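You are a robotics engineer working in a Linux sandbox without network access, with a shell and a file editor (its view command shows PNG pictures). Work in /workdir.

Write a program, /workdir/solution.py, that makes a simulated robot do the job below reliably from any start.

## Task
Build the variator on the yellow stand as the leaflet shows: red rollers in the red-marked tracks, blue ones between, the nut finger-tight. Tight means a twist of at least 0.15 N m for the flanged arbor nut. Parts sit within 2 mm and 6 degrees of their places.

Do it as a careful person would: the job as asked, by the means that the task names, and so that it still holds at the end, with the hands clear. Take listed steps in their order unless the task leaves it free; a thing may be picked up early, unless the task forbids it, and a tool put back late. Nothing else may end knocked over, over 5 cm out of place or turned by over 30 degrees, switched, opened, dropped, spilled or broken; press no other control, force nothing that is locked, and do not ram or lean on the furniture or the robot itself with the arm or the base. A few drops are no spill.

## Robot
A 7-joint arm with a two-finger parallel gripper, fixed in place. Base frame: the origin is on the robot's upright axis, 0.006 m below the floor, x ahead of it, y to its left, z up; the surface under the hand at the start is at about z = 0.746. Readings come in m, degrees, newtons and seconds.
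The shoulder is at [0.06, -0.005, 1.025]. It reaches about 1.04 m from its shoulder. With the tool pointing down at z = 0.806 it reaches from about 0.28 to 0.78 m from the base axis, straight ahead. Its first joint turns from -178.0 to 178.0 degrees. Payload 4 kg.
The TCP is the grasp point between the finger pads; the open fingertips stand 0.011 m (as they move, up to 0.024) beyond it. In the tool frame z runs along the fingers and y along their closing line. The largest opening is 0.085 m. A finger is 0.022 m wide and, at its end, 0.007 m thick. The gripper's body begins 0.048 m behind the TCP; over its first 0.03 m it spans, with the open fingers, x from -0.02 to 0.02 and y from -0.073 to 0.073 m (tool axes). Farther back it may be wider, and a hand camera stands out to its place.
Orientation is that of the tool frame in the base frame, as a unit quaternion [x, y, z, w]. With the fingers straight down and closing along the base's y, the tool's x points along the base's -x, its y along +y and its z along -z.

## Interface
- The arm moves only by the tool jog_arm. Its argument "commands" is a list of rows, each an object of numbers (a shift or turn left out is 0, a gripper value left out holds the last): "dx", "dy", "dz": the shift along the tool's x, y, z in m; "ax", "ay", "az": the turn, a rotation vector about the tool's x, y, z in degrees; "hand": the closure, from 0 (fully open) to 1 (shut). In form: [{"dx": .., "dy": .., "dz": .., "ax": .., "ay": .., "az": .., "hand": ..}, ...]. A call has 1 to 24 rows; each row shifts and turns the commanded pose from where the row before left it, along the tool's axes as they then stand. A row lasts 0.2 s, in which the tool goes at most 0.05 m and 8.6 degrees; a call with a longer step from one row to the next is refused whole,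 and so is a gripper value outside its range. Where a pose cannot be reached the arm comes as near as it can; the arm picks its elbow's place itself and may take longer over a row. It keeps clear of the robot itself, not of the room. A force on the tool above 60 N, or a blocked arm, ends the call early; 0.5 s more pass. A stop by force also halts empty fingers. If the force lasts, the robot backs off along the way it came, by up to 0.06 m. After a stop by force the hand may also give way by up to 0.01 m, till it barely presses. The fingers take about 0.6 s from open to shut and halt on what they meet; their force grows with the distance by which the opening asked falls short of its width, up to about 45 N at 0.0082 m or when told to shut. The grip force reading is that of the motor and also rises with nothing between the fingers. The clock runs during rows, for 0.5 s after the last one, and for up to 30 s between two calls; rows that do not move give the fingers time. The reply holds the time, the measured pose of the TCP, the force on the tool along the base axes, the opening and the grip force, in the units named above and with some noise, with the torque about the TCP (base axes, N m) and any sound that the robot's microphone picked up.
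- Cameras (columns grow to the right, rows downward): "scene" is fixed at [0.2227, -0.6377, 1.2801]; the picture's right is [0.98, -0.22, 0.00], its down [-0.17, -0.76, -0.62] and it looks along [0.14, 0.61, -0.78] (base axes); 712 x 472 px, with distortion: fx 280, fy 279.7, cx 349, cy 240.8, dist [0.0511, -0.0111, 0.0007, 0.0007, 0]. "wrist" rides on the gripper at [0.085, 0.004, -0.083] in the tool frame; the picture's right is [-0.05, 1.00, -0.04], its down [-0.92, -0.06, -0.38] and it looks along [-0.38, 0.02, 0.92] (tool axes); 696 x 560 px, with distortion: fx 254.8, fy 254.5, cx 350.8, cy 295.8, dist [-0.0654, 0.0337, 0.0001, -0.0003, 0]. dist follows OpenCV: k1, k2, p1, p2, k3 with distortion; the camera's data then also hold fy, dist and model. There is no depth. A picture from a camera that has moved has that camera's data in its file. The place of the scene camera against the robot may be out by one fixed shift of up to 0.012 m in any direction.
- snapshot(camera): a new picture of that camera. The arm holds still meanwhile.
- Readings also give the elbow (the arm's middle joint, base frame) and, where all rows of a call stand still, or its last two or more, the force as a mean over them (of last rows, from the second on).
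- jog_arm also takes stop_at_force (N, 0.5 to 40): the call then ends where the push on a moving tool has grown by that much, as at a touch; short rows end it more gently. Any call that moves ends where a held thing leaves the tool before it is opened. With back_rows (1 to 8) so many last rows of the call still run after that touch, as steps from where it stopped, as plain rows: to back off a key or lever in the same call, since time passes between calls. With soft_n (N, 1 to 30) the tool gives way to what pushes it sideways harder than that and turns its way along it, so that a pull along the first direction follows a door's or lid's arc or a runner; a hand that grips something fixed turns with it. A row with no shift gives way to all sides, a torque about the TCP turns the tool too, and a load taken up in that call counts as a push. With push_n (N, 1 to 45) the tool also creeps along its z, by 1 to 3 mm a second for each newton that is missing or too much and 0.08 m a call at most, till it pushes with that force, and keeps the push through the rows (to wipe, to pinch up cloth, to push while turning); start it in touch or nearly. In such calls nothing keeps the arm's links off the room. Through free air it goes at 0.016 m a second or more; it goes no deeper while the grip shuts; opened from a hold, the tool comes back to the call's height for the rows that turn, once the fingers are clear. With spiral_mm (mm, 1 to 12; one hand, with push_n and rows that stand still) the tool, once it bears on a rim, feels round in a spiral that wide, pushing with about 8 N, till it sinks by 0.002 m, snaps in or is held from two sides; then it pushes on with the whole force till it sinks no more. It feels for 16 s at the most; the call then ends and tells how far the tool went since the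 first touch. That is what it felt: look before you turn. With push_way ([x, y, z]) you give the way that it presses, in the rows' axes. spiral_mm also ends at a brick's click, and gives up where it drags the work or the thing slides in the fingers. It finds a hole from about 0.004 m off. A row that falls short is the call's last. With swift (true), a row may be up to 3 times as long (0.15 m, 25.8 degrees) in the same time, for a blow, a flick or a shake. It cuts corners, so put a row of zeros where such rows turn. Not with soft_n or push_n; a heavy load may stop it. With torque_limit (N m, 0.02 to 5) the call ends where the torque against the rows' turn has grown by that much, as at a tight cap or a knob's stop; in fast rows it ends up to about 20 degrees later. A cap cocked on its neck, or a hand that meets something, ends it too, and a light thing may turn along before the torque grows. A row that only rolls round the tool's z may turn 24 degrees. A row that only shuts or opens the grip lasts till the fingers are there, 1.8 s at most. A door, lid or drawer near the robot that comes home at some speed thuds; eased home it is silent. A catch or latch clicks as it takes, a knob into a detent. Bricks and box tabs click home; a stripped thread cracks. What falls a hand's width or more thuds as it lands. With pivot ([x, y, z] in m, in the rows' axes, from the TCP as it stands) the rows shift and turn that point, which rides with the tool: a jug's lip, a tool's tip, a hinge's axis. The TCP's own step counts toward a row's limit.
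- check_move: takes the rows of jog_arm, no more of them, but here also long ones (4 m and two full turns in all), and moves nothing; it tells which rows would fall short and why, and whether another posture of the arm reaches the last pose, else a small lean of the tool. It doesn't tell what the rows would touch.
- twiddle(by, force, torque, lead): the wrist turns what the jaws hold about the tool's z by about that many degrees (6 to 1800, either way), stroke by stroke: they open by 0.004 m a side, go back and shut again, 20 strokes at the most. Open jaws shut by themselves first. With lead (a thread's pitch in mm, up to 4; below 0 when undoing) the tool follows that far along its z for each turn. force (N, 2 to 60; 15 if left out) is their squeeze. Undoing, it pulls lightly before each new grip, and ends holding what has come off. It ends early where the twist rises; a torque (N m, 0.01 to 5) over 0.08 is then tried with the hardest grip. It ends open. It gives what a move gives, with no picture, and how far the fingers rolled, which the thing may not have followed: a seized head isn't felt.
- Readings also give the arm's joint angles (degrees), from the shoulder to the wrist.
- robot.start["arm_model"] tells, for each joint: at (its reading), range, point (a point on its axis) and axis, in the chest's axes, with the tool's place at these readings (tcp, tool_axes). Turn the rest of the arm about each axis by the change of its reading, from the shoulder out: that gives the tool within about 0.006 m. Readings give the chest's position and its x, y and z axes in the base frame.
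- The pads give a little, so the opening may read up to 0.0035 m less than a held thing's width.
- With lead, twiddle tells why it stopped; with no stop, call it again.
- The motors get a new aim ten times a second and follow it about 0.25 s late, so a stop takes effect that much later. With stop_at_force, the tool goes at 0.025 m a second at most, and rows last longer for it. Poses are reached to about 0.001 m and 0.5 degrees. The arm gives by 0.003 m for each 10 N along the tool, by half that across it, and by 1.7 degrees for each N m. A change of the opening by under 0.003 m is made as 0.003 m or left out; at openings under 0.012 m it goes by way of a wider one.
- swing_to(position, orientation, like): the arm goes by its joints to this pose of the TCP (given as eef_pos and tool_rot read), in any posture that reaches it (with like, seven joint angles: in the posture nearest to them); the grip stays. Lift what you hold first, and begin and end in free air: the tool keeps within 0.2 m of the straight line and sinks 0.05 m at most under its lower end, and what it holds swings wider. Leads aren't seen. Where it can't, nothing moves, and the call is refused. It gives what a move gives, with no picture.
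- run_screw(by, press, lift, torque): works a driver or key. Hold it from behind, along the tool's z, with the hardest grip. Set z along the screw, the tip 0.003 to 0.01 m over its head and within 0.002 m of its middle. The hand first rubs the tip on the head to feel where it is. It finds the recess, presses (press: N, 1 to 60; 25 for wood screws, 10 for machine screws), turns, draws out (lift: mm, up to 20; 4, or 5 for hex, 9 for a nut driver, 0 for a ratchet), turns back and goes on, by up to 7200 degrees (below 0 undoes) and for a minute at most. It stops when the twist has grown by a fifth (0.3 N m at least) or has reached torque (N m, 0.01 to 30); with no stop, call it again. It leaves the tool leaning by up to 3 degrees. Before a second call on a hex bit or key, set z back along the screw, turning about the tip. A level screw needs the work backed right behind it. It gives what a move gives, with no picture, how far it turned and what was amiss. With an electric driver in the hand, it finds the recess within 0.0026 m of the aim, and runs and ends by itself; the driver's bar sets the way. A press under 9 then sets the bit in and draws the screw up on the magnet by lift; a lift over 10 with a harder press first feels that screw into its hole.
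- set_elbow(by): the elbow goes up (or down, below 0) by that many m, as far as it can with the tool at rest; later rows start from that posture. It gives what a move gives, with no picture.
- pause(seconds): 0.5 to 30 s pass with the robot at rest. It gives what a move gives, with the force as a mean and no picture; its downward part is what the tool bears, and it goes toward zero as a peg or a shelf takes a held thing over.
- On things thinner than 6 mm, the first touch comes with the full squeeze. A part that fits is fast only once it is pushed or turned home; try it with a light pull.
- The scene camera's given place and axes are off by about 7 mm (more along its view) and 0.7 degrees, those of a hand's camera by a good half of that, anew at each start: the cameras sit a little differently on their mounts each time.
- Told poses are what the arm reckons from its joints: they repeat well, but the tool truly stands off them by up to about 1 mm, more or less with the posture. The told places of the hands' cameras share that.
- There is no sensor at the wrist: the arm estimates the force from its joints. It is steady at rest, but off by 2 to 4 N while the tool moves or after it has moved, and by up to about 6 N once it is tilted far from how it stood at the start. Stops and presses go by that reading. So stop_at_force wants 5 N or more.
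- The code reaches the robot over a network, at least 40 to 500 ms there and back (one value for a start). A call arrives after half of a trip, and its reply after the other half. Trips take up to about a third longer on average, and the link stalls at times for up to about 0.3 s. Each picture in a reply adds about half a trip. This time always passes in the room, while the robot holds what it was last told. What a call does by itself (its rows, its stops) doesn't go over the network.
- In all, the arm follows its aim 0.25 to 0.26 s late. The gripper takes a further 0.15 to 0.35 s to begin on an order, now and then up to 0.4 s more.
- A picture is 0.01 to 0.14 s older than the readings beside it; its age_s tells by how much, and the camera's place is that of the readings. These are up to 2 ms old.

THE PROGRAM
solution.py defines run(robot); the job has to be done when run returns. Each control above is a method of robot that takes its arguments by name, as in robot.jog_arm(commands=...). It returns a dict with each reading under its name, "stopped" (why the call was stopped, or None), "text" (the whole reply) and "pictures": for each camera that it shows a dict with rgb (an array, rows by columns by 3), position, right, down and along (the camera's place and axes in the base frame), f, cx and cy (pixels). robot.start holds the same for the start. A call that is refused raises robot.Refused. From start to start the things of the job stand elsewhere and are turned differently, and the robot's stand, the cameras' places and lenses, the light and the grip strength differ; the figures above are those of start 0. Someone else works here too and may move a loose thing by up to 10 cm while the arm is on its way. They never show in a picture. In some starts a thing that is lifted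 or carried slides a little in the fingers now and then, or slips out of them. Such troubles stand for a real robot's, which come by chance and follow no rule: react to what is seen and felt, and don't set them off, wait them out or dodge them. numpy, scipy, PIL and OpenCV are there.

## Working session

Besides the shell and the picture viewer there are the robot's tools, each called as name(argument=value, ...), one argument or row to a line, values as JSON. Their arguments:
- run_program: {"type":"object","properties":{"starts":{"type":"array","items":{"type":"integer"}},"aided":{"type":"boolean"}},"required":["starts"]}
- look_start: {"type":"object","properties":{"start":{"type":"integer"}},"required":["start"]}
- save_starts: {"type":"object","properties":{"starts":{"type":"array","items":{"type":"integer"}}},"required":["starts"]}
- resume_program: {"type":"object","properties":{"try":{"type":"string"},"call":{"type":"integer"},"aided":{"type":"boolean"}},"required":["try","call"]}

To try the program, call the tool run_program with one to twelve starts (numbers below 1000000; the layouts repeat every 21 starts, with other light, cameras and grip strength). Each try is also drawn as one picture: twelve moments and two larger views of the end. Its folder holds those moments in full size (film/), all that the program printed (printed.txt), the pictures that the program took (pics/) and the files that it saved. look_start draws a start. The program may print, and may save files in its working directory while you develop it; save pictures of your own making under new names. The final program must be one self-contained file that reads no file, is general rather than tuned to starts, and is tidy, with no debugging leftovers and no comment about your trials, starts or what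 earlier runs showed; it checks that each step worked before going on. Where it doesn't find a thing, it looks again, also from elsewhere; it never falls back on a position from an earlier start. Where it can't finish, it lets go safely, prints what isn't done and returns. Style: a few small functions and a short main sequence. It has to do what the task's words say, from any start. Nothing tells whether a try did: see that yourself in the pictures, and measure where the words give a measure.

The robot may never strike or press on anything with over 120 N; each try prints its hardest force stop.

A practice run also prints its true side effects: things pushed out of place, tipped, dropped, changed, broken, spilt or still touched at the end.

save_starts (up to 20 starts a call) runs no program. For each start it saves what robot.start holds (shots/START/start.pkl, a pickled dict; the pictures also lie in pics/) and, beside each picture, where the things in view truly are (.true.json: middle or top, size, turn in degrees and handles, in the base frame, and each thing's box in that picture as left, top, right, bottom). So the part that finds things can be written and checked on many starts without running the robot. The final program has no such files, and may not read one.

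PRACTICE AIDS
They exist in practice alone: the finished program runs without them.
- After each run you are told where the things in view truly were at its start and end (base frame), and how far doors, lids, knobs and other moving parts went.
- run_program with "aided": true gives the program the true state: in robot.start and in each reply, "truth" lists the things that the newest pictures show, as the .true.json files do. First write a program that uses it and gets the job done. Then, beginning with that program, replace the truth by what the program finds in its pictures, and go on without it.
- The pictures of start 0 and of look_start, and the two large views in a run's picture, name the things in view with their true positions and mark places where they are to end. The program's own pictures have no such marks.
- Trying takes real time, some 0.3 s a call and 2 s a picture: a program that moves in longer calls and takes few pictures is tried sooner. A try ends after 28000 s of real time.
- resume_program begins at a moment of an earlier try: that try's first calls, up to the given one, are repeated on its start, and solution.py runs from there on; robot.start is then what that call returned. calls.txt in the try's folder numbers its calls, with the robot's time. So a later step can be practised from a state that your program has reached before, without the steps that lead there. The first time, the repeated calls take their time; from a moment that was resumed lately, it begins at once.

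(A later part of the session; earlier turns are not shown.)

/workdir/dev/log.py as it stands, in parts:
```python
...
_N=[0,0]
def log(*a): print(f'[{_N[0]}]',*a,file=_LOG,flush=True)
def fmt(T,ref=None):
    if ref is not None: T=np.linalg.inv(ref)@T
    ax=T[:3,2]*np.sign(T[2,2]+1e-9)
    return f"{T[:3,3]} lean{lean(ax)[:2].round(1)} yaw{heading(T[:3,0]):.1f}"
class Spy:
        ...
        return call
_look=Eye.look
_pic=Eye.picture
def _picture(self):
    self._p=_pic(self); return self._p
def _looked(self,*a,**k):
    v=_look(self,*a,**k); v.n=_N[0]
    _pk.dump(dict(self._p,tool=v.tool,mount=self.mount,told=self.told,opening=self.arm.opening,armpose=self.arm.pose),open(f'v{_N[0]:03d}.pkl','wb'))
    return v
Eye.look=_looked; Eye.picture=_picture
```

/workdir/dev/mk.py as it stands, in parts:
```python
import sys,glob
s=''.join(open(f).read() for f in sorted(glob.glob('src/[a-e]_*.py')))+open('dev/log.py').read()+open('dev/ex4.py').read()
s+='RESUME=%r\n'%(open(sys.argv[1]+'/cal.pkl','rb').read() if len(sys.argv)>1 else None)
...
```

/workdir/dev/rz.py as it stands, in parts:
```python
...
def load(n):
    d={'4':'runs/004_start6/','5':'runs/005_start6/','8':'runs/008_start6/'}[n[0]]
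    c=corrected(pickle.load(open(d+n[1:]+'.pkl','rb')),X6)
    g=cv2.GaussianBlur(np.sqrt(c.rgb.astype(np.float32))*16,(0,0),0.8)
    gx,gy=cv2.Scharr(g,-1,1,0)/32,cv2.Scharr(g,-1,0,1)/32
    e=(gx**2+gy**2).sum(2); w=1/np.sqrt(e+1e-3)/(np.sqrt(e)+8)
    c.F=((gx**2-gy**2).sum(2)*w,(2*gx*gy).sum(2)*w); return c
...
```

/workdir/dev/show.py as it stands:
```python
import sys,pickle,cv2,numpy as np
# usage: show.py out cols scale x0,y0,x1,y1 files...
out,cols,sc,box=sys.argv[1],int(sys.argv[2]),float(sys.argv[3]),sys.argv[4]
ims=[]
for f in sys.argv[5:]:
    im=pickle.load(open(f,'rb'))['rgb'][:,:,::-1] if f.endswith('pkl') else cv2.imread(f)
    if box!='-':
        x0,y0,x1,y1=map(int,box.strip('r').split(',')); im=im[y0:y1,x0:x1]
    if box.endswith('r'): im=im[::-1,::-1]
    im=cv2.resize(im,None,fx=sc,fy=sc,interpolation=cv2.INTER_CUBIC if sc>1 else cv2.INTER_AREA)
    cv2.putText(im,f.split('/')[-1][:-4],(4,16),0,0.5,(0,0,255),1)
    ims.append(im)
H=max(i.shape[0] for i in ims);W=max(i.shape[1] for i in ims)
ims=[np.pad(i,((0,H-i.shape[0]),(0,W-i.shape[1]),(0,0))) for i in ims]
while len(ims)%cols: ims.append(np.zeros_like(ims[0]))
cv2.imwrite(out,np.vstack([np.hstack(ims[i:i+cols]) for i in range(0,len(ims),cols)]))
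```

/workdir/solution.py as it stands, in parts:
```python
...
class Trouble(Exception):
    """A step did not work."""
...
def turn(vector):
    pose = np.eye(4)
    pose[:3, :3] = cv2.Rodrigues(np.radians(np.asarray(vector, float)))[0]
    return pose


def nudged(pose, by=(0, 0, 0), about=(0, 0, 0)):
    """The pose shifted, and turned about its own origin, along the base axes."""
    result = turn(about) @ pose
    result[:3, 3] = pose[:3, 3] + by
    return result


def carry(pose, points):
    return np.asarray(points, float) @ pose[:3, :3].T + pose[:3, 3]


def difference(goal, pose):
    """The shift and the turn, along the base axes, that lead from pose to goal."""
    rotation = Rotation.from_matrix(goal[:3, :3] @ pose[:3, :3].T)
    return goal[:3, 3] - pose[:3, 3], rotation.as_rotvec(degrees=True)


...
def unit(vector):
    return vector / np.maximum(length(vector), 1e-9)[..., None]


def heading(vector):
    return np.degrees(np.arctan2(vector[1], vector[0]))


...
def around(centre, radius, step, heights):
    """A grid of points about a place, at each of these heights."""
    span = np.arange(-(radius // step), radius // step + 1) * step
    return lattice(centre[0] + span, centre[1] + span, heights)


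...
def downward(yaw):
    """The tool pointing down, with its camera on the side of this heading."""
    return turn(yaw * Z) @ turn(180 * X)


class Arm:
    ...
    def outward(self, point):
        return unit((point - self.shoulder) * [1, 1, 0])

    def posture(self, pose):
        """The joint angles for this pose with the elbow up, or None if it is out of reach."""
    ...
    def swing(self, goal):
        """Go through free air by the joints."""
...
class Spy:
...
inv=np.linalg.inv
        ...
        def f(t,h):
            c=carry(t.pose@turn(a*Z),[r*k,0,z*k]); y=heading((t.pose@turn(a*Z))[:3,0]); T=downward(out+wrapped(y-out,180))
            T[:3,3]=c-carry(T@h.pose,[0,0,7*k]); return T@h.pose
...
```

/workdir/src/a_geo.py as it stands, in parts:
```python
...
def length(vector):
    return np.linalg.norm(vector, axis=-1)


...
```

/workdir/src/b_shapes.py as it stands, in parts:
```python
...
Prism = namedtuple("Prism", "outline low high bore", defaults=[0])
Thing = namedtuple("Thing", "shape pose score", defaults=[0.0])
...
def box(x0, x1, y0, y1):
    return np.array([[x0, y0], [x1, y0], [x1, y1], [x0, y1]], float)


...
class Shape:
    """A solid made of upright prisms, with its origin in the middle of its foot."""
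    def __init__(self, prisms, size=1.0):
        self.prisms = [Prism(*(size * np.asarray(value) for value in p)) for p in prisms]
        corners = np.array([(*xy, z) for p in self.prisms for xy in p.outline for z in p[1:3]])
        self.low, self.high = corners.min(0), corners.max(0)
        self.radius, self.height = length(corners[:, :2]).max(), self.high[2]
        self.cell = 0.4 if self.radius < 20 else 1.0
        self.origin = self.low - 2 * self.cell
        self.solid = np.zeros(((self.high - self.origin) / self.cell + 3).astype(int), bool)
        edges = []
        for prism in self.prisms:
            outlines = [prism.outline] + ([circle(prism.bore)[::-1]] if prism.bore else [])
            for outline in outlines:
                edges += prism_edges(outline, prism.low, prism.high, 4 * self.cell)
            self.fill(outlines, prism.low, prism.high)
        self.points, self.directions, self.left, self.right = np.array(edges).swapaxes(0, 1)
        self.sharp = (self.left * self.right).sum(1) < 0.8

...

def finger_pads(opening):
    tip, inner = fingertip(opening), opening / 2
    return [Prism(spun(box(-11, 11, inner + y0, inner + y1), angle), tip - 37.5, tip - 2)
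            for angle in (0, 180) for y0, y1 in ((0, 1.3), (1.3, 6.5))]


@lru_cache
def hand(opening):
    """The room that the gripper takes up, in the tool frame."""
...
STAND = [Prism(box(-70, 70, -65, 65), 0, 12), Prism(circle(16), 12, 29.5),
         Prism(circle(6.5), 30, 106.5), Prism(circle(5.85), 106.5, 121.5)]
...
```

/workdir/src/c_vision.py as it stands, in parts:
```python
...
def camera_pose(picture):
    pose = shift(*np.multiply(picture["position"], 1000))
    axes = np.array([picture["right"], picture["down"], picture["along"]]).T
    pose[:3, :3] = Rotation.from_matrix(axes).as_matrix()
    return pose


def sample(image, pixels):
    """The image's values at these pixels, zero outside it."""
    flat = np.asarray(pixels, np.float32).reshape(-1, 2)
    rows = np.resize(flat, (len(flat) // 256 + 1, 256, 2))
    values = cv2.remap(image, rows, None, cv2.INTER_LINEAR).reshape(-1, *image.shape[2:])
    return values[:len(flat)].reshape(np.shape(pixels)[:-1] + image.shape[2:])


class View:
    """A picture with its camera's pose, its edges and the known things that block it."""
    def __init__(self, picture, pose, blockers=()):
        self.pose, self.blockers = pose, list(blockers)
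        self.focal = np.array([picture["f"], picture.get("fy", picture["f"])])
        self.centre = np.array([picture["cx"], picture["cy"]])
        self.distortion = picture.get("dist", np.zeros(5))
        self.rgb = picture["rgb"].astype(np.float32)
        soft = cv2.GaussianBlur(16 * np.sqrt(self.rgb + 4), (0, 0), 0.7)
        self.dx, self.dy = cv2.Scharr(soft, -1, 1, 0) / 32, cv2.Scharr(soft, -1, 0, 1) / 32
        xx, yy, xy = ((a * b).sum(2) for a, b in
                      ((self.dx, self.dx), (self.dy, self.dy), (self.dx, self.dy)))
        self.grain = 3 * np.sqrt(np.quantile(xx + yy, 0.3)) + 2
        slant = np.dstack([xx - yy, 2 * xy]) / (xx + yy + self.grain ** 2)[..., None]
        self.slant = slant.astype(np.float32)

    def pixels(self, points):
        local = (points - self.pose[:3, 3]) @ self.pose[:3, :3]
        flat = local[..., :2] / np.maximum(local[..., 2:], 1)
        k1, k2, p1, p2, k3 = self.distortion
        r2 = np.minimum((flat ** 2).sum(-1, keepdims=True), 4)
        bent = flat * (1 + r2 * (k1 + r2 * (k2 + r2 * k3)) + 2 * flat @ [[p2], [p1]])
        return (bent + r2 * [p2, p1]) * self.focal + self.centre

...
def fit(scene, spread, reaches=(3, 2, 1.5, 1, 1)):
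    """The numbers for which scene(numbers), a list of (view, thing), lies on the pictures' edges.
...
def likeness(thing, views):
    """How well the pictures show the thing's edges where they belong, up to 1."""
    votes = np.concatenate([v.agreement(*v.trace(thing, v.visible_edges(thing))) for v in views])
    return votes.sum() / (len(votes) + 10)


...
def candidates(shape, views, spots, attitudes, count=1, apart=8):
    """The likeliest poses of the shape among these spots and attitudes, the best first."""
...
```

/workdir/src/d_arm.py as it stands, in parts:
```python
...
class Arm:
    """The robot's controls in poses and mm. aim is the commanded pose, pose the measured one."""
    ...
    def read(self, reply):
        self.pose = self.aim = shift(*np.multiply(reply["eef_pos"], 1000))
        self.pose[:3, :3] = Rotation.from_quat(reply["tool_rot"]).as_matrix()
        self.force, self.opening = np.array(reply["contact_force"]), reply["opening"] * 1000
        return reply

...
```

```bash
cd /workdir && dev/lg 015; tail -1 runs/015_start0/calls.txt
```

```text
[8] short found [ 0.23 1.2 -1.08] lean[ 1.8 -1.3] yaw-2.1 0.73 v 6 8
[10] at grasp [ 0.02 0.35 -2.88] lean[-0. 0.3] yaw0.2
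[11] width 24.987339063514312 24.7
[17] refit 4 [-0.13 -0.12 -0.39] lean[0. 0.] yaw-1.5 0.51
[17] in hand [-1.24 -0.11 30.82] lean[ 1.4 -3.6] yaw-89.9 was [-0.21 -0.55 30.84] lean[ 1.4 -2.3] yaw-89.9 0.7 v 15 17
[20] down 0 0 True [-1.04 -0.31 0.27] lean[-0.2 -0.2] yaw0.1 [-2.1 4. 3.5]
[27] placed [-1.06 -1.66 89.95] lean[-3.4 1. ] yaw174.5 on target [-0.62 -1.69 11.06] lean[-3.5 0.3] yaw-175.4 z/k 93.59995699657914 0.61 v 21 24 27
[34] arbor w found [ 0.4 -0.02 1.22] lean[ 1.2 -1.1] yaw0.4 0.86 v 32 34
[36] at grasp [-0.07 0.23 0.15] lean[0. 0.] yaw-0.0
[37] width 26.90944206840003 26.4
[43] refit 4 [ 0. -0.11 0.01] lean[0. 0.] yaw7.1 0.52
[43] in hand [ 0.03 0.03 20.97] lean[0.2 1.8] yaw33.4 was [-0.13 -0.22 20.94] lean[0.4 1.6] yaw33.4 0.7 v 41 43
[46] down 0 0 True [ 0.96 0.42 -1.82] lean[ 0.1 -0. ] yaw-0.3 [ 1.6 -0.2 4.4]
[53] placed [ -0.06 -0.57 103.15] lean[-2.4 1.6] yaw48.4 on target [ 0.12 -0.35 24.24] lean[-2.5 1.5] yaw51.4 z/k 107.32641152136208 0.74 v 47 50 53
[60] nut found [ 1.12 0.07 -0.98] lean[0.3 0.6] yaw1.2 0.53 v 58 60
[62] at grasp [-0.72 -0.2 0.31] lean[0.2 0.1] yaw0.2
[63] width 18.259978546414306 18.5
[68] nut foot [ -0.06 -0.53 111.26] lean[ 0.7 -0.6] yaw-98.2 115.76838440451036
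[70] nut foot [ -0.56 0.49 108.75] lean[-0.9 0. ] yaw52.0 113.1591913857502 None time: 673.2
eef_pos: [0.3609, -0.3655, 0.8828]
tool_rot: [0.646, 0.764, -0.005, -0.004]
contact_force: [0.0, 0.0, 0.2]
mean force: [0.01, -0.06, 0.14]
moment: [-0.12, 0.06, 0.02]
opening: 0.0283
finger_force: 0.0
joint angles: [-12.6, 45.8, 65.2, 96.2, -43.8, 67.9, -171.4]
elbow: [0.356, -0.075, 1.3139]
chest position: [0.0, -0.0002, 1.0249]
chest axes: [[1.0, 0.0, 0.0], [0.0, 1.0, 0.0], [0.0, 0.0, 1.0]]
fingers rolled: 930.0
strokes: 6 ['stopped', 'text', 'time', 'eef_pos', 'tool_rot', 'contact_force', 'mean force', 'moment', 'opening', 'finger_force', 'joint angles', 'elbow', 'chest position', 'chest axes', 'fingers rolled', 'strokes', 'truth', 'pictures']
[72] nut foot [ -0.84 0.49 105.86] lean[-0.5 0.7] yaw51.8 110.14693338851964 None time: 743.8
eef_pos: [0.3607, -0.3654, 0.8799]
tool_rot: [0.647, 0.762, 0.001, 0.0]
contact_force: [-0.1, -1.2, -0.6]
mean force: [-0.14, -1.18, -0.64]
moment: [-0.05, 0.12, -0.11]
opening: 0.0283
finger_force: 0.1
joint angles: [-12.5, 46.3, 66.2, 97.0, -45.6, 68.1, -169.9]
elbow: [0.359, -0.076, 1.3111]
chest position: [0.0, -0.0002, 1.0249]
chest axes: [[1.0, 0.0, 0.0], [0.0, 1.0, 0.0], [0.0, 0.0, 1.0]]
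fingers rolled: 900.0
strokes: 6 ['stopped', 'text', 'time', 'eef_pos', 'tool_rot', 'contact_force', 'mean force', 'moment', 'opening', 'finger_force', 'joint angles', 'elbow', 'chest position', 'chest axes', 'fingers rolled', 'strokes', 'truth', 'pictures']
[74] nut foot [ -1.01 -0.69 105.46] lean[-1. -0.2] yaw130.5 109.73348901542192 the twist at the wrist rose to the torque asked for time: 769.2
eef_pos: [0.3602, -0.3655, 0.8795]
tool_rot: [0.017, 1.0, 0.003, -0.001]
contact_force: [0.3, 0.3, -0.6]
mean force: [0.23, 0.13, -0.6]
moment: [-0.01, 0.22, -0.06]
opening: 0.0283
finger_force: 0.0
joint angles: [-21.6, 38.4, 46.9, 96.3, -31.7, 59.8, -103.0]
elbow: [0.3041, -0.1039, 1.352]
chest position: [0.0, -0.0002, 1.0249]
chest axes: [[1.0, 0.0, 0.0], [0.0, 1.0, 0.0], [0.0, 0.0, 1.0]]
fingers rolled: 143.0
strokes: 3
stopped: the twist at the wrist rose to the torque asked for ['stopped', 'text', 'time', 'eef_pos', 'tool_rot', 'contact_force', 'mean force', 'moment', 'opening', 'finger_force', 'joint angles', 'elbow', 'chest position', 'chest axes', 'fingers rolled', 'strokes', 'truth', 'pictures']
491 769.2 s snapshot
```

```bash
cd /workdir && python3 dev/show.py tmp/a.png 4 1.6 230,190,470,410 runs/015_start0/v{006,008,017,043,060,066,071,075}.pkl; sed -n 7,10p runs/015_start0/log.txt | cut -c1-200; grep -E '^\[(67|68|69|70)\]  ' runs/015_start0/log.txt | cut -c1-220; ls runs/015_start0
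```

```text
[9]     jog_arm 1  [ 184.6 -461.2  799.4] F [0.8, -1.1, 0.1] M [0.01, 0.33, 0.07] w 33.6 0.3 q37 [0.4, -0.1] t 549.5 
[10]     jog_arm 4 {'stop_at_force': 8} [ 184.5 -461.   783.2] F [1.3, -0.7, 0.6] M [-0.06, 0.34, 0.01] w 33.6 0.2 q37 [0.3, 0.2] t 551.3 ["stopped in row 4: the force on the tool changed by as much a
[10] at grasp [ 0.02  0.35 -2.88] lean[-0.   0.3] yaw0.2
[11]     jog_arm 1  [ 184.4 -460.9  784. ] F [0.1, -1.6, 2.0] M [-0.04, 0.27, -0.03] w 24.7 36.1 q37 [0.4, 0.2] t 552.4 ['mean force: [0.46, -1.12, 1.6]']
[68]     jog_arm 11 {'stop_at_force': 6} [ 360.9 -365.5  885.3] F [0.2, -0.7, 0.7] M [-0.04, 0.19, -0.04] w 18.5 38.2 q37 [0.1, -0.3] t 610.6 ["stopped in row 11: the force on the tool changed by as much as was asked; th
[70]     twiddle 0 {'by': 1800, 'force': 15, 'torque': 0.3, 'lead': np.float64(1.2013143780535727)} [ 360.9 -365.5  882.8] F [0.0, 0.0, 0.2] M [-0.12, 0.06, 0.02] w 28.3 0.0 q37 [65.2, -171.4] t 673.2 ['mean force: [0.01
built.pkl
calls.txt
film
film.png
fit017.pkl
fit043.pkl
log.txt
pics
printed.txt
solution.py
v006.pkl
v008.pkl
v015.pkl
v017.pkl
v021.pkl
v024.pkl
v027.pkl
v032.pkl
v034.pkl
v041.pkl
v043.pkl
v047.pkl
v050.pkl
v053.pkl
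v058.pkl
v060.pkl
v067.pkl
v069.pkl
v071.pkl
v073.pkl
v075.pklTraceback (most recent call last):
  File "/workdir/dev/show.py", line 6, in <module>
    im=pickle.load(open(f,'rb'))['rgb'][:,:,::-1] if f.endswith('pkl') else cv2.imread(f)
                   ~~~~^^^^^^^^
FileNotFoundError: [Errno 2] No such file or directory: 'runs/015_start0/v066.pkl'
```

```bash
cd /workdir && python3 dev/show.py tmp/a.png 4 1.6 230,190,470,410 runs/015_start0/v{006,008,017,043,060,067,071,075}.pkl; grep -E '^\[(10|68)\]  ' runs/015_start0/log.txt | cut -c140-420
```

```text
"stopped in row 4: the force on the tool changed by as much as was asked; the commanded pose now lies on the row's line, as far along as the tool got"]
.6 ["stopped in row 11: the force on the tool changed by as much as was asked; the commanded pose now lies on the row's line, as far along as the tool got"]
```

View /workdir/tmp/a.png

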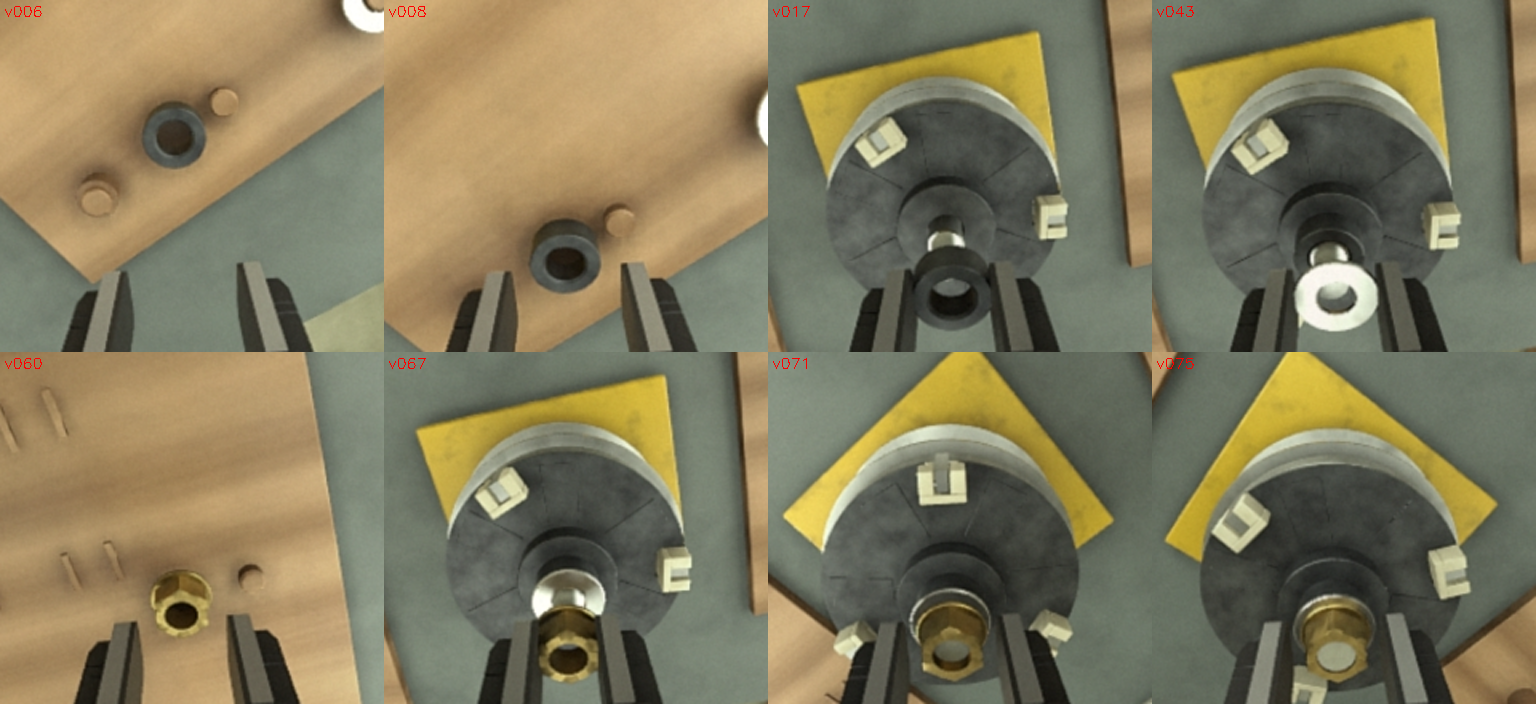

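```bash
cd /workdir
python3 - <<'E'
exec(open('dev/lib.py').read())
TR=pickle.load(open('dev/truth.pkl','rb'))
s=pickle.load(open('shots/0/start.pkl','rb'))
class R: start=s
a=Arm(R); print(a.links,a.shoulder)
print(s['pictures']['wrist']['position'],s['pictures']['wrist']['right'])
for i in range(20):
    print(i,[(t['name'][:7],int(length(np.array(t['centre'][:2])*1000-a.shoulder[:2]))) for t in TR[i] if not 330<length(np.array(t['centre'][:2])*1000-a.shoulder[:2])<705 and 'leaf' not in t['name'] and 'board' not in t['name']], len(TR[i]))
E
```

```text
[420.77 314.44 309.5 ] [  60.    -0.2 1024.9]
[ 0.43 -0.18  1.11] [0.05 1.   0.04]
0 [] 16
1 [('finned ', 800), ('blue we', 735), ('red wei', 713), ('blue we', 714)] 16
2 [('finned ', 740), ('blue we', 723)] 16
3 [('slide g', 714), ('slide g', 757), ('flanged', 741)] 17
4 [('finned ', 713), ('slide g', 783)] 16
5 [('finned ', 762), ('red wei', 705), ('blue we', 745), ('slide g', 789)] 16
6 [('red wei', 709), ('blue we', 707), ('red wei', 803), ('blue we', 705), ('short s', 757)] 17
7 [('red wei', 768), ('red wei', 707), ('blue we', 727), ('blue we', 730), ('slide g', 868), ('flanged', 732)] 19
8 [] 17
9 [('red wei', 732)] 16
10 [('blue we', 741), ('blue we', 740), ('slide g', 707), ('slide g', 768), ('flanged', 747)] 18
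11 [('finned ', 724), ('slide g', 746)] 16
12 [('finned ', 747), ('red wei', 733), ('blue we', 727), ('slide g', 768)] 16
13 [('red wei', 705), ('red wei', 740), ('red wei', 764), ('blue we', 707)] 16
14 [('finned ', 719), ('blue we', 710)] 16
15 [('long sl', 309)] 16
16 [('finned ', 765)] 17
17 [('red wei', 714)] 16
18 [('finned ', 762), ('movable', 721), ('red wei', 736), ('blue we', 720), ('short s', 747)] 16
19 [('slide g', 730)] 16
```

```bash
cd /workdir && cat > src/e_eye.py <<'E'


# ---------------------------------------------------------------- the wrist camera

FINGER_STRIPS = [Prism(box(10.9, 11, y, y + 5.2), -26.3, 7.5) for y in (43.9, -49.1)]
TABLE_HEIGHTS = np.arange(722, 772, 8)


class Eye:
    """The wrist camera. told is its place on the tool as given, mount as calibrated."""

    def __init__(self, arm):
        self.arm = arm
        self.told = self.mount = np.linalg.inv(arm.pose) @ camera_pose(self.picture())

    def picture(self, camera="wrist"):
        return self.arm.robot.snapshot(camera=camera)["pictures"][camera]

    def look(self):
        """A new view, which also holds the tool's pose at that moment."""
        picture = self.picture()
        tool = camera_pose(picture) @ np.linalg.inv(self.told)
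        view = View(picture, tool @ self.mount, [Thing(hand(round(self.arm.opening)), tool)])
        view.tool = tool
        return view

    def look_at(self, target, distance, yaw=0, tilt=0):
        """A view of the target; yaw and tilt count from the way out from the robot."""
        out = self.arm.outward(target)
        for angle in range(tilt, 70, 3):
            pose = turn(angle * np.cross(out, Z)) @ downward(heading(out) + yaw)
            pose[:3, 3] = target - carry(pose, self.mount[:3, 3] + distance * unit(Z - 0.25 * X))
            if self.arm.posture(pose):
                break
        self.arm.swing(pose)
        return self.look()

    def calibrate(self, stand, views, reaches, fingers=0):
        """Fit the camera's mount, with the stand's pose and size, to views from all round.

        The open fingers, which every picture shows, count as much as so many views.
        """
        mount = self.mount
        mean = View(dict(views[0].picture, rgb=np.mean([v.rgb for v in views], 0)), mount)
        strips = [(mean, Thing(Shape(FINGER_STRIPS), np.eye(4)))] * fingers

        def scene(numbers):
            mean.pose = self.mount = nudged(mount, numbers[:3], numbers[3:6])
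            for view in views:
                view.pose = view.tool @ self.mount
            pose = nudged(stand.pose, numbers[6:9], numbers[9] * Z)
            pose[:3, :3] *= 1 + numbers[10]
            return [(view, Thing(stand.shape, pose)) for view in views] + strips

        spread = [5, 5, 5, 0.5, 0.5, 0.5, 5, 5, 8, 3, 0.04]
        pose = scene(fit(scene, spread, reaches))[0][1].pose
        shape = Shape(STAND, stand.shape.size * pose[2, 2])
        pose[:3, :3] /= pose[2, 2]
        return Thing(shape, pose, likeness(Thing(shape, pose), views))


def yellow_patch(views):
    """The middle of the most stand-like yellow patch at the table's height."""
    grid = around((0, 0), 900, 4, [TABLE_HEIGHTS.mean() + 11])[:, :, 0]
    scores = []
    for view in views:
        rgb = sample(view.rgb, view.pixels(grid))
        yellow = (np.minimum(rgb[..., 0], 1.4 * rgb[..., 1]) - rgb[..., 2]) / (rgb.max(2) + 40)
        scores.append(cv2.blur(yellow, (31, 31)) - 0.7 * cv2.blur(yellow, (61, 61)))
    return grid.reshape(-1, 3)[np.max(scores, 0).argmax()]


def survey(eye):
    """The stand, and views of the table round it; calibrates the camera on the way."""
    arm, scene = eye.arm, eye.picture("scene")
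    clues = [View(scene, camera_pose(scene)), eye.look()]
    for distance in (270, 300, 330):
        views = [eye.look_at(yellow_patch(clues), distance + 70)]
        centre = yellow_patch(views)
        views += [eye.look_at(centre, distance, yaw) for yaw in (-120, 120, 0)]
        out = arm.outward(centre)
        attitudes = [turn((heading(out) - angle) * Z) for angle in range(48, 135, 3)]
        stand, = candidates(Shape(STAND, 0.96), views[:1], around(centre, 20, 2, TABLE_HEIGHTS), attitudes)
        stand.pose[2, 3] = TABLE_HEIGHTS.mean()
        stand = eye.calibrate(stand, views, (14, 12, 10, 8, 6, 5, 4, 3, 2))
        if stand.score > 0.62:
            tour = [(130, 60), (370, 40), (360, -140), (130, -130)]
            for left, ahead in tour + [(-left, ahead) for left, ahead in tour[::-1]]:
                views.append(eye.look_at(centre + left * np.cross(Z, out) + ahead * out, 320, tilt=12))
            stand = eye.calibrate(stand, views, (6, 5, 4, 3, 2, 1.5))
            return eye.calibrate(stand, views, (3, 2, 1.5, 1, 1), fingers=10), views
        eye.mount = eye.told
        clues = [eye.look_at(carry(turn(angle * Z), [550, 0, centre[2]]), 450) for angle in (30, -15, -60)]
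    raise Trouble("the yellow stand is not to be seen")
E
python3 - <<'E'
s=open('src/b_shapes.py').read()
s=s.replace("""        self.prisms = [Prism(*(size * np.asarray(value) for value in p)) for p in prisms]
        corners = np.array([(*xy, z) for p in self.prisms""","""        self.size = size
        prisms = [Prism(*(size * np.asarray(value) for value in p)) for p in prisms]
        corners = np.array([(*xy, z) for p in prisms""").replace("for prism in self.prisms","for prism in prisms")
a=s.index('def finger_pads'); b=s.index('@lru_cache')
s=s[:a]+s[b:]
open('src/b_shapes.py','w').write(s)
s=open('src/c_vision.py').read()
s=s.replace("self.pose, self.blockers = pose, list(blockers)","self.picture, self.pose, self.blockers = picture, pose, list(blockers)")
open('src/c_vision.py','w').write(s)
s=open('dev/log.py').read()
a=s.index('_look=Eye.look')
s=s[:a]+'''_look=Eye.look
def _looked(self,*a,**k):
    v=_look(self,*a,**k); v.n=_N[0]
    p=dict(v.picture,tool=v.tool,mount=self.mount,told=self.told,opening=self.arm.opening,armpose=self.arm.pose,truth=self.arm.robot.last.get('truth'))
    p['rgb']=cv2.imencode('.png',p['rgb'])[1]
    _pk.dump(p,open(f'v{_N[0]:03d}.pkl','wb'))
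    return v
Eye.look=_looked
_cal=Eye.calibrate
def _calibrate(self,*a,**k):
    s=_cal(self,*a,**k); log('cal',np.r_[difference(self.mount,self.told)],fmt(s.pose),'out',round(heading(self.arm.outward(s.pose[:3,3]))),'k',round(s.shape.size,3),round(s.score,2)); return s
Eye.calibrate=_calibrate
'''
open('dev/log.py','w').write(s)
s=open('dev/show.py').read()
s=s.replace("    im=pickle.load(open(f,'rb'))['rgb'][:,:,::-1] if f.endswith('pkl') else cv2.imread(f)\n","""    if f.endswith('pkl'):
        im=pickle.load(open(f,'rb'))['rgb']; im=(im if im.ndim==3 else cv2.imdecode(im,1))[:,:,::-1]
    else: im=cv2.imread(f)
""")
open('dev/show.py','w').write(s)
E
cat src/[a-e]_*.py dev/log.py > solution.py && cat >> solution.py <<'E'

def run(robot):
    robot=Spy(robot); arm=Arm(robot); eye=Eye(arm)
    stand,views=survey(eye)
    _pk.dump((eye.told,eye.mount,stand.pose,stand.shape.size,robot.truth,[v.n for v in views]),open('cal.pkl','wb'))
E
df -h /workdir | tail -1; du -sh runs
```

```text
/dev/vda        252G  2.0G   80G   3% /
448M	runs
```

run_program(
  starts=[43,44,45,47,50,51,52,53],
  aided=true,
)

```text
start 43: the program ran to its end; ended at 57 s after 27 calls; force stops 0; side effects: none; picture: runs/016_start43/film.png
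truly, at the start (base frame, m): finned drive face middle [0.805, -0.294, 0.768], turned -87.0 degrees; brass shim middle [0.263, -0.517, 0.764], turned 31.0 degrees; long sliding boss middle [0.569, -0.271, 0.773], turned 129.0 degrees; movable drive face middle [0.631, -0.37, 0.773], turned -128.0 degrees; red weight roller middle [0.27, -0.562, 0.763], turned -63.0 degrees; blue weight roller middle [0.417, -0.619, 0.763], turned 62.0 degrees; notched ramp plate middle [0.676, -0.194, 0.77], turned 142.0 degrees; slide guide middle [0.309, -0.461, 0.752], turned 132.0 degrees; slide guide middle [0.37, -0.565, 0.761], turned -165.0 degrees; short spacer collar middle [0.319, -0.527, 0.76], turned -51.0 degrees; arbor washer middle [0.185, -0.624, 0.764], turned -142.0 degrees; flanged arbor nut middle [0.232, -0.684, 0.761], turned 2.0 degrees; roller board middle [0.288, -0.626, 0.756], turned -126.0 degrees
truly, at the end (base frame, m): finned drive face middle [0.805, -0.294, 0.768], turned -87.0 degrees; brass shim middle [0.263, -0.517, 0.764], turned 31.0 degrees; long sliding boss middle [0.569, -0.271, 0.773], turned 129.0 degrees; movable drive face middle [0.631, -0.37, 0.773], turned -128.0 degrees; red weight roller middle [0.27, -0.562, 0.763], turned -63.0 degrees; blue weight roller middle [0.328, -0.685, 0.763], turned 25.0 degrees; red weight roller middle [0.278, -0.664, 0.763], turned 46.0 degrees; blue weight roller middle [0.24, -0.619, 0.763], turned 50.0 degrees; red weight roller middle [0.357, -0.649, 0.763], turned -133.0 degrees; blue weight roller middle [0.417, -0.619, 0.763], turned 62.0 degrees; notched ramp plate middle [0.676, -0.194, 0.77], turned 142.0 degrees; slide guide middle [0.309, -0.461, 0.752], turned 132.0 degrees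; slide guide middle [0.37, -0.565, 0.761], turned -165.0 degrees; slide guide middle [0.31, -0.603, 0.761], turned 117.0 degrees; short spacer collar middle [0.319, -0.527, 0.76], turned -51.0 degrees; arbor washer middle [0.185, -0.624, 0.764], turned -142.0 degrees

start 44: the program ran to its end; ended at 53 s after 27 calls; force stops 0; side effects: none; picture: runs/016_start44/film.png
truly, at the start (base frame, m): finned drive face middle [0.788, -0.136, 0.755], turned -102.0 degrees; brass shim middle [0.174, -0.446, 0.759], turned 29.0 degrees; long sliding boss middle [0.445, -0.222, 0.769], turned -133.0 degrees; movable drive face middle [0.539, -0.302, 0.769], turned -45.0 degrees; red weight roller middle [0.304, -0.563, 0.758], turned -133.0 degrees; blue weight roller middle [0.233, -0.639, 0.758], turned -140.0 degrees; red weight roller middle [0.244, -0.604, 0.758], turned -167.0 degrees; blue weight roller middle [0.214, -0.707, 0.758], turned -73.0 degrees; red weight roller middle [0.234, -0.487, 0.758], turned 174.0 degrees; blue weight roller middle [0.16, -0.555, 0.758], turned 23.0 degrees; notched ramp plate middle [0.568, -0.141, 0.766], turned -156.0 degrees; slide guide middle [0.255, -0.552, 0.756], turned 171.0 degrees; slide guide middle [0.188, -0.576, 0.756], turned 117.0 degrees; slide guide middle [0.291, -0.519, 0.756], turned -53.0 degrees; short spacer collar middle [0.103, -0.484, 0.755], turned 101.0 degrees; arbor washer middle [0.079, -0.546, 0.759], turned -134.0 degrees
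truly, at the end (base frame, m): finned drive face middle [0.788, -0.136, 0.755], turned -102.0 degrees; brass shim middle [0.174, -0.446, 0.759], turned 29.0 degrees; long sliding boss middle [0.445, -0.222, 0.769], turned -133.0 degrees; movable drive face middle [0.539, -0.302, 0.769], turned -45.0 degrees; red weight roller middle [0.304, -0.563, 0.758], turned -133.0 degrees; blue weight roller middle [0.233, -0.639, 0.758], turned -140.0 degrees; red weight roller middle [0.244, -0.604, 0.758], turned -167.0 degrees; blue weight roller middle [0.214, -0.707, 0.758], turned -73.0 degrees; red weight roller middle [0.234, -0.487, 0.758], turned 174.0 degrees; blue weight roller middle [0.16, -0.555, 0.758], turned 23.0 degrees; notched ramp plate middle [0.568, -0.141, 0.766], turned -156.0 degrees; slide guide middle [0.255, -0.552, 0.756], turned 171.0 degrees; slide guide middle [0.188, -0.576, 0.756], turned 117.0 degrees; slide guide middle [0.291, -0.519, 0.756], turned -53.0 degrees; short spacer collar middle [0.103, -0.484, 0.755], turned 101.0 degrees; arbor washer middle [0.079, -0.546, 0.759], turned -134.0 degrees

start 45: the program ran to its end; ended at 56 s after 27 calls; force stops 0; side effects: none; picture: runs/016_start45/film.png
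truly, at the start (base frame, m): finned drive face middle [0.672, -0.317, 0.773], turned -104.0 degrees; brass shim middle [0.15, -0.546, 0.768], turned -135.0 degrees; long sliding boss middle [0.455, -0.255, 0.778], turned 113.0 degrees; movable drive face middle [0.562, -0.395, 0.778], turned -126.0 degrees; red weight roller middle [0.304, -0.632, 0.768], turned 60.0 degrees; red weight roller middle [0.267, -0.641, 0.768], turned 90.0 degrees; blue weight roller middle [0.237, -0.576, 0.768], turned 150.0 degrees; red weight roller middle [0.28, -0.591, 0.768], turned 116.0 degrees; blue weight roller middle [0.243, -0.678, 0.768], turned -23.0 degrees; notched ramp plate middle [0.587, -0.209, 0.775], turned -153.0 degrees; slide guide middle [0.305, -0.671, 0.766], turned -133.0 degrees; slide guide middle [0.278, -0.726, 0.766], turned 151.0 degrees; slide guide middle [0.231, -0.628, 0.766], turned 36.0 degrees; short spacer collar middle [0.244, -0.537, 0.756], turned 32.0 degrees; flanged arbor nut middle [0.185, -0.731, 0.765], turned -9.0 degrees; pulley board middle [0.577, -0.301, 0.764], turned -144.0 degrees
truly, at the end (base frame, m): finned drive face middle [0.672, -0.317, 0.773], turned -104.0 degrees; brass shim middle [0.15, -0.546, 0.768], turned -135.0 degrees; long sliding boss middle [0.455, -0.255, 0.778], turned 113.0 degrees; movable drive face middle [0.562, -0.395, 0.778], turned -126.0 degrees; red weight roller middle [0.304, -0.632, 0.768], turned 60.0 degrees; blue weight roller middle [0.174, -0.611, 0.768], turned -99.0 degrees; red weight roller middle [0.267, -0.641, 0.768], turned 90.0 degrees; blue weight roller middle [0.237, -0.576, 0.768], turned 150.0 degrees; red weight roller middle [0.28, -0.591, 0.768], turned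 116.0 degrees; blue weight roller middle [0.243, -0.678, 0.768], turned -23.0 degrees; notched ramp plate middle [0.587, -0.209, 0.775], turned -153.0 degrees; slide guide middle [0.305, -0.671, 0.766], turned -133.0 degrees; slide guide middle [0.278, -0.726, 0.766], turned 151.0 degrees; slide guide middle [0.231, -0.628, 0.766], turned 36.0 degrees; short spacer collar middle [0.244, -0.537, 0.756], turned 32.0 degrees; arbor washer middle [0.081, -0.665, 0.769], turned 41.0 degrees

start 47: the program ran to its end; ended at 63 s after 27 calls; force stops 0; side effects: none; picture: runs/016_start47/film.png
truly, at the start (base frame, m): finned drive face middle [0.803, -0.171, 0.767], turned 164.0 degrees; brass shim middle [0.27, -0.494, 0.765], turned -112.0 degrees; long sliding boss middle [0.55, -0.248, 0.774], turned -174.0 degrees; movable drive face middle [0.645, -0.283, 0.774], turned -53.0 degrees; red weight roller middle [0.388, -0.571, 0.764], turned -135.0 degrees; blue weight roller middle [0.387, -0.531, 0.764], turned -128.0 degrees; red weight roller middle [0.375, -0.632, 0.764], turned -122.0 degrees; blue weight roller middle [0.383, -0.672, 0.764], turned 109.0 degrees; red weight roller middle [0.361, -0.589, 0.764], turned -106.0 degrees; blue weight roller middle [0.304, -0.618, 0.764], turned -12.0 degrees; notched ramp plate middle [0.613, -0.111, 0.771], turned 31.0 degrees; slide guide middle [0.322, -0.745, 0.754], turned -158.0 degrees; slide guide middle [0.356, -0.489, 0.754], turned 79.0 degrees; slide guide middle [0.273, -0.41, 0.754], turned 64.0 degrees; short spacer collar middle [0.266, -0.604, 0.762], turned -2.0 degrees; arbor washer middle [0.204, -0.602, 0.765], turned 63.0 degrees
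truly, at the end (base frame, m): finned drive face middle [0.803, -0.171, 0.767], turned 164.0 degrees; brass shim middle [0.27, -0.494, 0.765], turned -112.0 degrees; long sliding boss middle [0.55, -0.248, 0.774], turned -174.0 degrees; movable drive face middle [0.645, -0.283, 0.774], turned -53.0 degrees; red weight roller middle [0.388, -0.571, 0.764], turned -135.0 degrees; blue weight roller middle [0.387, -0.531, 0.764], turned -128.0 degrees; red weight roller middle [0.375, -0.632, 0.764], turned -122.0 degrees; blue weight roller middle [0.383, -0.672, 0.764], turned 109.0 degrees; red weight roller middle [0.361, -0.589, 0.764], turned -106.0 degrees; blue weight roller middle [0.304, -0.618, 0.764], turned -12.0 degrees; notched ramp plate middle [0.613, -0.111, 0.771], turned 31.0 degrees; slide guide middle [0.322, -0.745, 0.754], turned -158.0 degrees; slide guide middle [0.356, -0.489, 0.754], turned 79.0 degrees; slide guide middle [0.273, -0.41, 0.754], turned 64.0 degrees; short spacer collar middle [0.266, -0.604, 0.762], turned -2.0 degrees; arbor washer middle [0.204, -0.602, 0.765], turned 63.0 degrees

start 50: the program ran to its end; ended at 56 s after 27 calls; force stops 0; side effects: none; picture: runs/016_start50/film.png
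truly, at the start (base frame, m): finned drive face middle [0.621, -0.275, 0.763], turned 57.0 degrees; brass shim middle [0.128, -0.491, 0.759], turned 46.0 degrees; long sliding boss middle [0.32, -0.25, 0.768], turned 40.0 degrees; movable drive face middle [0.446, -0.36, 0.768], turned 40.0 degrees; red weight roller middle [0.146, -0.641, 0.758], turned 43.0 degrees; blue weight roller middle [0.208, -0.63, 0.758], turned 11.0 degrees; red weight roller middle [0.24, -0.603, 0.758], turned -45.0 degrees; blue weight roller middle [0.087, -0.507, 0.758], turned -68.0 degrees; red weight roller middle [0.178, -0.51, 0.758], turned 40.0 degrees; blue weight roller middle [0.145, -0.693, 0.758], turned -50.0 degrees; notched ramp plate middle [0.479, -0.177, 0.765], turned -170.0 degrees; slide guide middle [0.148, -0.608, 0.756], turned 119.0 degrees; slide guide middle [0.222, -0.575, 0.756], turned -141.0 degrees; slide guide middle [0.172, -0.556, 0.756], turned 104.0 degrees; short spacer collar middle [0.056, -0.673, 0.755], turned 28.0 degrees; arbor washer middle [0.024, -0.578, 0.759], turned -153.0 degrees
truly, at the end (base frame, m): finned drive face middle [0.621, -0.275, 0.763], turned 57.0 degrees; brass shim middle [0.128, -0.491, 0.759], turned 46.0 degrees; long sliding boss middle [0.32, -0.25, 0.768], turned 40.0 degrees; movable drive face middle [0.446, -0.36, 0.768], turned 40.0 degrees; red weight roller middle [0.146, -0.641, 0.758], turned 43.0 degrees; blue weight roller middle [0.208, -0.63, 0.758], turned 11.0 degrees; red weight roller middle [0.24, -0.603, 0.758], turned -45.0 degrees; blue weight roller middle [0.087, -0.507, 0.758], turned -68.0 degrees; red weight roller middle [0.178, -0.51, 0.758], turned 40.0 degrees; blue weight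 roller middle [0.145, -0.693, 0.758], turned -50.0 degrees; notched ramp plate middle [0.479, -0.177, 0.765], turned -170.0 degrees; slide guide middle [0.148, -0.608, 0.756], turned 119.0 degrees; slide guide middle [0.222, -0.575, 0.756], turned -141.0 degrees; slide guide middle [0.172, -0.556, 0.756], turned 104.0 degrees; short spacer collar middle [0.056, -0.673, 0.755], turned 28.0 degrees; arbor washer middle [0.024, -0.578, 0.759], turned -153.0 degrees

start 51: the program ran to its end; ended at 58 s after 27 calls; force stops 0; side effects: none; picture: runs/016_start51/film.png
truly, at the start (base frame, m): finned drive face middle [0.755, -0.1, 0.763], turned -64.0 degrees; brass shim middle [0.359, -0.41, 0.758], turned -138.0 degrees; long sliding boss middle [0.574, -0.131, 0.768], turned -4.0 degrees; movable drive face middle [0.664, -0.198, 0.768], turned 62.0 degrees; red weight roller middle [0.303, -0.439, 0.757], turned 95.0 degrees; blue weight roller middle [0.428, -0.575, 0.757], turned -115.0 degrees; red weight roller middle [0.454, -0.546, 0.757], turned 88.0 degrees; blue weight roller middle [0.457, -0.476, 0.757], turned -124.0 degrees; red weight roller middle [0.453, -0.618, 0.757], turned 76.0 degrees; blue weight roller middle [0.377, -0.531, 0.757], turned -114.0 degrees; notched ramp plate middle [0.652, -0.012, 0.765], turned -129.0 degrees; slide guide middle [0.467, -0.513, 0.755], turned -123.0 degrees; slide guide middle [0.406, -0.513, 0.755], turned -80.0 degrees; slide guide middle [0.344, -0.381, 0.755], turned 47.0 degrees; short spacer collar middle [0.336, -0.577, 0.754], turned 51.0 degrees; arbor washer middle [0.279, -0.52, 0.758], turned -127.0 degrees
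truly, at the end (base frame, m): finned drive face middle [0.755, -0.1, 0.763], turned -64.0 degrees; brass shim middle [0.359, -0.41, 0.758], turned -138.0 degrees; long sliding boss middle [0.574, -0.131, 0.768], turned -4.0 degrees; movable drive face middle [0.664, -0.198, 0.768], turned 62.0 degrees; red weight roller middle [0.303, -0.439, 0.757], turned 95.0 degrees; blue weight roller middle [0.428, -0.575, 0.757], turned -115.0 degrees; red weight roller middle [0.454, -0.546, 0.757], turned 88.0 degrees; blue weight roller middle [0.457, -0.476, 0.757], turned -124.0 degrees; red weight roller middle [0.453, -0.618, 0.757], turned 76.0 degrees; blue weight roller middle [0.377, -0.531, 0.757], turned -114.0 degrees; notched ramp plate middle [0.652, -0.012, 0.765], turned -129.0 degrees; slide guide middle [0.467, -0.513, 0.755], turned -123.0 degrees; slide guide middle [0.406, -0.513, 0.755], turned -80.0 degrees; slide guide middle [0.344, -0.381, 0.755], turned 47.0 degrees; short spacer collar middle [0.336, -0.577, 0.754], turned 51.0 degrees; arbor washer middle [0.279, -0.52, 0.758], turned -127.0 degrees

start 52: the program ran to its end; ended at 57 s after 27 calls; force stops 0; side effects: none; picture: runs/016_start52/film.png
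truly, at the start (base frame, m): finned drive face middle [0.709, -0.23, 0.758], turned -68.0 degrees; brass shim middle [0.232, -0.565, 0.753], turned -111.0 degrees; long sliding boss middle [0.542, -0.24, 0.763], turned 136.0 degrees; movable drive face middle [0.621, -0.331, 0.763], turned -79.0 degrees; red weight roller middle [0.397, -0.619, 0.752], turned -18.0 degrees; blue weight roller middle [0.354, -0.681, 0.753], turned -9.0 degrees; red weight roller middle [0.296, -0.587, 0.753], turned 162.0 degrees; blue weight roller middle [0.329, -0.565, 0.753], turned 42.0 degrees; red weight roller middle [0.316, -0.612, 0.753], turned -154.0 degrees; blue weight roller middle [0.311, -0.697, 0.753], turned -18.0 degrees; notched ramp plate middle [0.603, -0.146, 0.76], turned 100.0 degrees; slide guide middle [0.354, -0.644, 0.751], turned -23.0 degrees; slide guide middle [0.378, -0.592, 0.751], turned -73.0 degrees; slide guide middle [0.351, -0.711, 0.751], turned 174.0 degrees; short spacer collar middle [0.272, -0.614, 0.75], turned 148.0 degrees; arbor washer middle [0.188, -0.693, 0.754], turned -85.0 degrees
truly, at the end (base frame, m): finned drive face middle [0.709, -0.23, 0.758], turned -68.0 degrees; brass shim middle [0.232, -0.565, 0.753], turned -111.0 degrees; long sliding boss middle [0.542, -0.24, 0.763], turned 136.0 degrees; movable drive face middle [0.621, -0.331, 0.763], turned -79.0 degrees; red weight roller middle [0.397, -0.619, 0.752], turned -18.0 degrees; blue weight roller middle [0.354, -0.681, 0.753], turned -9.0 degrees; red weight roller middle [0.296, -0.587, 0.753], turned 162.0 degrees; blue weight roller middle [0.329, -0.565, 0.753], turned 42.0 degrees; red weight roller middle [0.316, -0.612, 0.753], turned -154.0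 degrees; blue weight roller middle [0.311, -0.697, 0.753], turned -18.0 degrees; notched ramp plate middle [0.603, -0.146, 0.76], turned 100.0 degrees; slide guide middle [0.354, -0.644, 0.751], turned -23.0 degrees; slide guide middle [0.378, -0.592, 0.751], turned -73.0 degrees; slide guide middle [0.351, -0.711, 0.751], turned 174.0 degrees; short spacer collar middle [0.272, -0.614, 0.75], turned 148.0 degrees; arbor washer middle [0.188, -0.693, 0.754], turned -85.0 degrees

start 53: the program ran to its end; ended at 60 s after 27 calls; force stops 0; side effects: none; picture: runs/016_start53/film.png
truly, at the start (base frame, m): finned drive face middle [0.777, -0.102, 0.759], turned 57.0 degrees; brass shim middle [0.32, -0.427, 0.754], turned -139.0 degrees; long sliding boss middle [0.527, -0.161, 0.764], turned 24.0 degrees; movable drive face middle [0.624, -0.224, 0.764], turned 55.0 degrees; red weight roller middle [0.363, -0.584, 0.753], turned 54.0 degrees; blue weight roller middle [0.306, -0.54, 0.753], turned 68.0 degrees; red weight roller middle [0.402, -0.473, 0.753], turned 75.0 degrees; blue weight roller middle [0.422, -0.573, 0.753], turned 39.0 degrees; red weight roller middle [0.43, -0.528, 0.753], turned 93.0 degrees; blue weight roller middle [0.39, -0.612, 0.753], turned 139.0 degrees; notched ramp plate middle [0.613, -0.039, 0.761], turned 169.0 degrees; slide guide middle [0.363, -0.467, 0.751], turned 71.0 degrees; slide guide middle [0.355, -0.686, 0.751], turned 143.0 degrees; slide guide middle [0.369, -0.519, 0.751], turned 64.0 degrees; short spacer collar middle [0.279, -0.503, 0.75], turned 146.0 degrees; arbor washer middle [0.234, -0.531, 0.754], turned 49.0 degrees
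truly, at the end (base frame, m): finned drive face middle [0.777, -0.102, 0.759], turned 57.0 degrees; brass shim middle [0.32, -0.427, 0.754], turned -139.0 degrees; long sliding boss middle [0.527, -0.161, 0.764], turned 24.0 degrees; movable drive face middle [0.624, -0.224, 0.764], turned 55.0 degrees; red weight roller middle [0.363, -0.584, 0.753], turned 54.0 degrees; blue weight roller middle [0.306, -0.54, 0.753], turned 68.0 degrees; red weight roller middle [0.402, -0.473, 0.753], turned 75.0 degrees; blue weight roller middle [0.422, -0.573, 0.753], turned 39.0 degrees; red weight roller middle [0.43, -0.528, 0.753], turned 93.0 degrees; blue weight roller middle [0.39, -0.612, 0.753], turned 139.0 degrees; notched ramp plate middle [0.613, -0.039, 0.761], turned 169.0 degrees; slide guide middle [0.363, -0.467, 0.751], turned 71.0 degrees; slide guide middle [0.355, -0.686, 0.751], turned 143.0 degrees; slide guide middle [0.369, -0.519, 0.751], turned 64.0 degrees; short spacer collar middle [0.279, -0.503, 0.75], turned 146.0 degrees; arbor washer middle [0.234, -0.531, 0.754], turned 49.0 degrees
```

```bash
cd /workdir; dev/lg 016 | sed 's/runs.016_start//; s/.log.txt//; s/lean\[[^]]*\]//' | awk 'NR%3!=2'
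```

```text
43:[11] cal [ 3.35 -4.93 5.05 0.17 -0.61 -0.07] [ 500.69 -507.68 744.41]  yaw-147.6 out -49 k 0.941 0.83
43:[27] cal [ 3.63 -4.31 0.18 0.2 -0.48 0.33] [ 500.85 -507.65 745.65]  yaw-148.0 out -49 k 0.952 0.82
44:[11] cal [-1.67 0.33 1.05 -0.01 -0.46 0.08] [ 407.27 -470.12 748.55]  yaw-131.8 out -54 k 0.983 0.86
44:[27] cal [-1.78 0.55 6.84 -0.04 -0.27 0.42] [ 407.31 -470.03 739.1 ]  yaw-132.2 out -54 k 0.995 0.85
45:[11] cal [ 5.23 3.41 -2.95 -0.4 -0.49 0.06] [ 381.72 -487.93 743.69]  yaw174.0 out -57 k 0.998 0.83
45:[27] cal [ 3.74 3.51 -7.46 -0.35 -0.27 0.02] [ 381.7 -487.97 749.66]  yaw174.1 out -57 k 0.992 0.83
47:[11] cal [ 3.34 0.8 0.88 0.02 -0.38 -0.4 ] [ 476.39 -387.57 750.05]  yaw-156.8 out -43 k 0.917 0.8
47:[27] cal [ 3.2 1.14 2.09 0.05 -0.25 -0.1 ] [ 476.49 -387.53 747.32]  yaw-157.1 out -43 k 0.922 0.78
50:[11] cal [ 0.5 3.03 -1.01 0.51 -0.1 0.18] [ 334.9 -497.39 744.29]  yaw-131.8 out -61 k 0.972 0.83
50:[27] cal [-0.31 2.19 0.67 0.5 0.16 -0.3 ] [ 334.75 -497.34 740.53]  yaw-131.3 out -61 k 0.978 0.82
51:[11] cal [-0.32 -3.75 -4.27 -0.05 0.04 -0. ] [ 565.46 -385.08 736.44]  yaw-118.0 out -37 k 0.981 0.84
51:[27] cal [-0.78 -3.65 -7.2 -0.11 0.19 0.31] [ 565.5 -384.99 738.57]  yaw-118.3 out -37 k 0.983 0.83
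52:[11] cal [ 3.84 -1. -4.73 -0.04 -0.22 -0.41] [ 427.39 -452.36 735.43]  yaw-152.2 out -51 k 0.979 0.83
52:[27] cal [ 3.37 -0.53 -5.1 -0. -0.06 0.08] [ 427.32 -452.39 734.49]  yaw-152.7 out -51 k 0.982 0.82
53:[11] cal [-3.42 0.97 -0.16 0.29 -0.13 -0.19] [ 543.82 -388.37 746.15]  yaw-118.2 out -39 k 0.974 0.84
53:[27] cal [-4.11 1.77 9.86 0.38 0.03 0.28] [ 543.83 -388.33 735.84]  yaw-118.6 out -39 k 0.974 0.83
```

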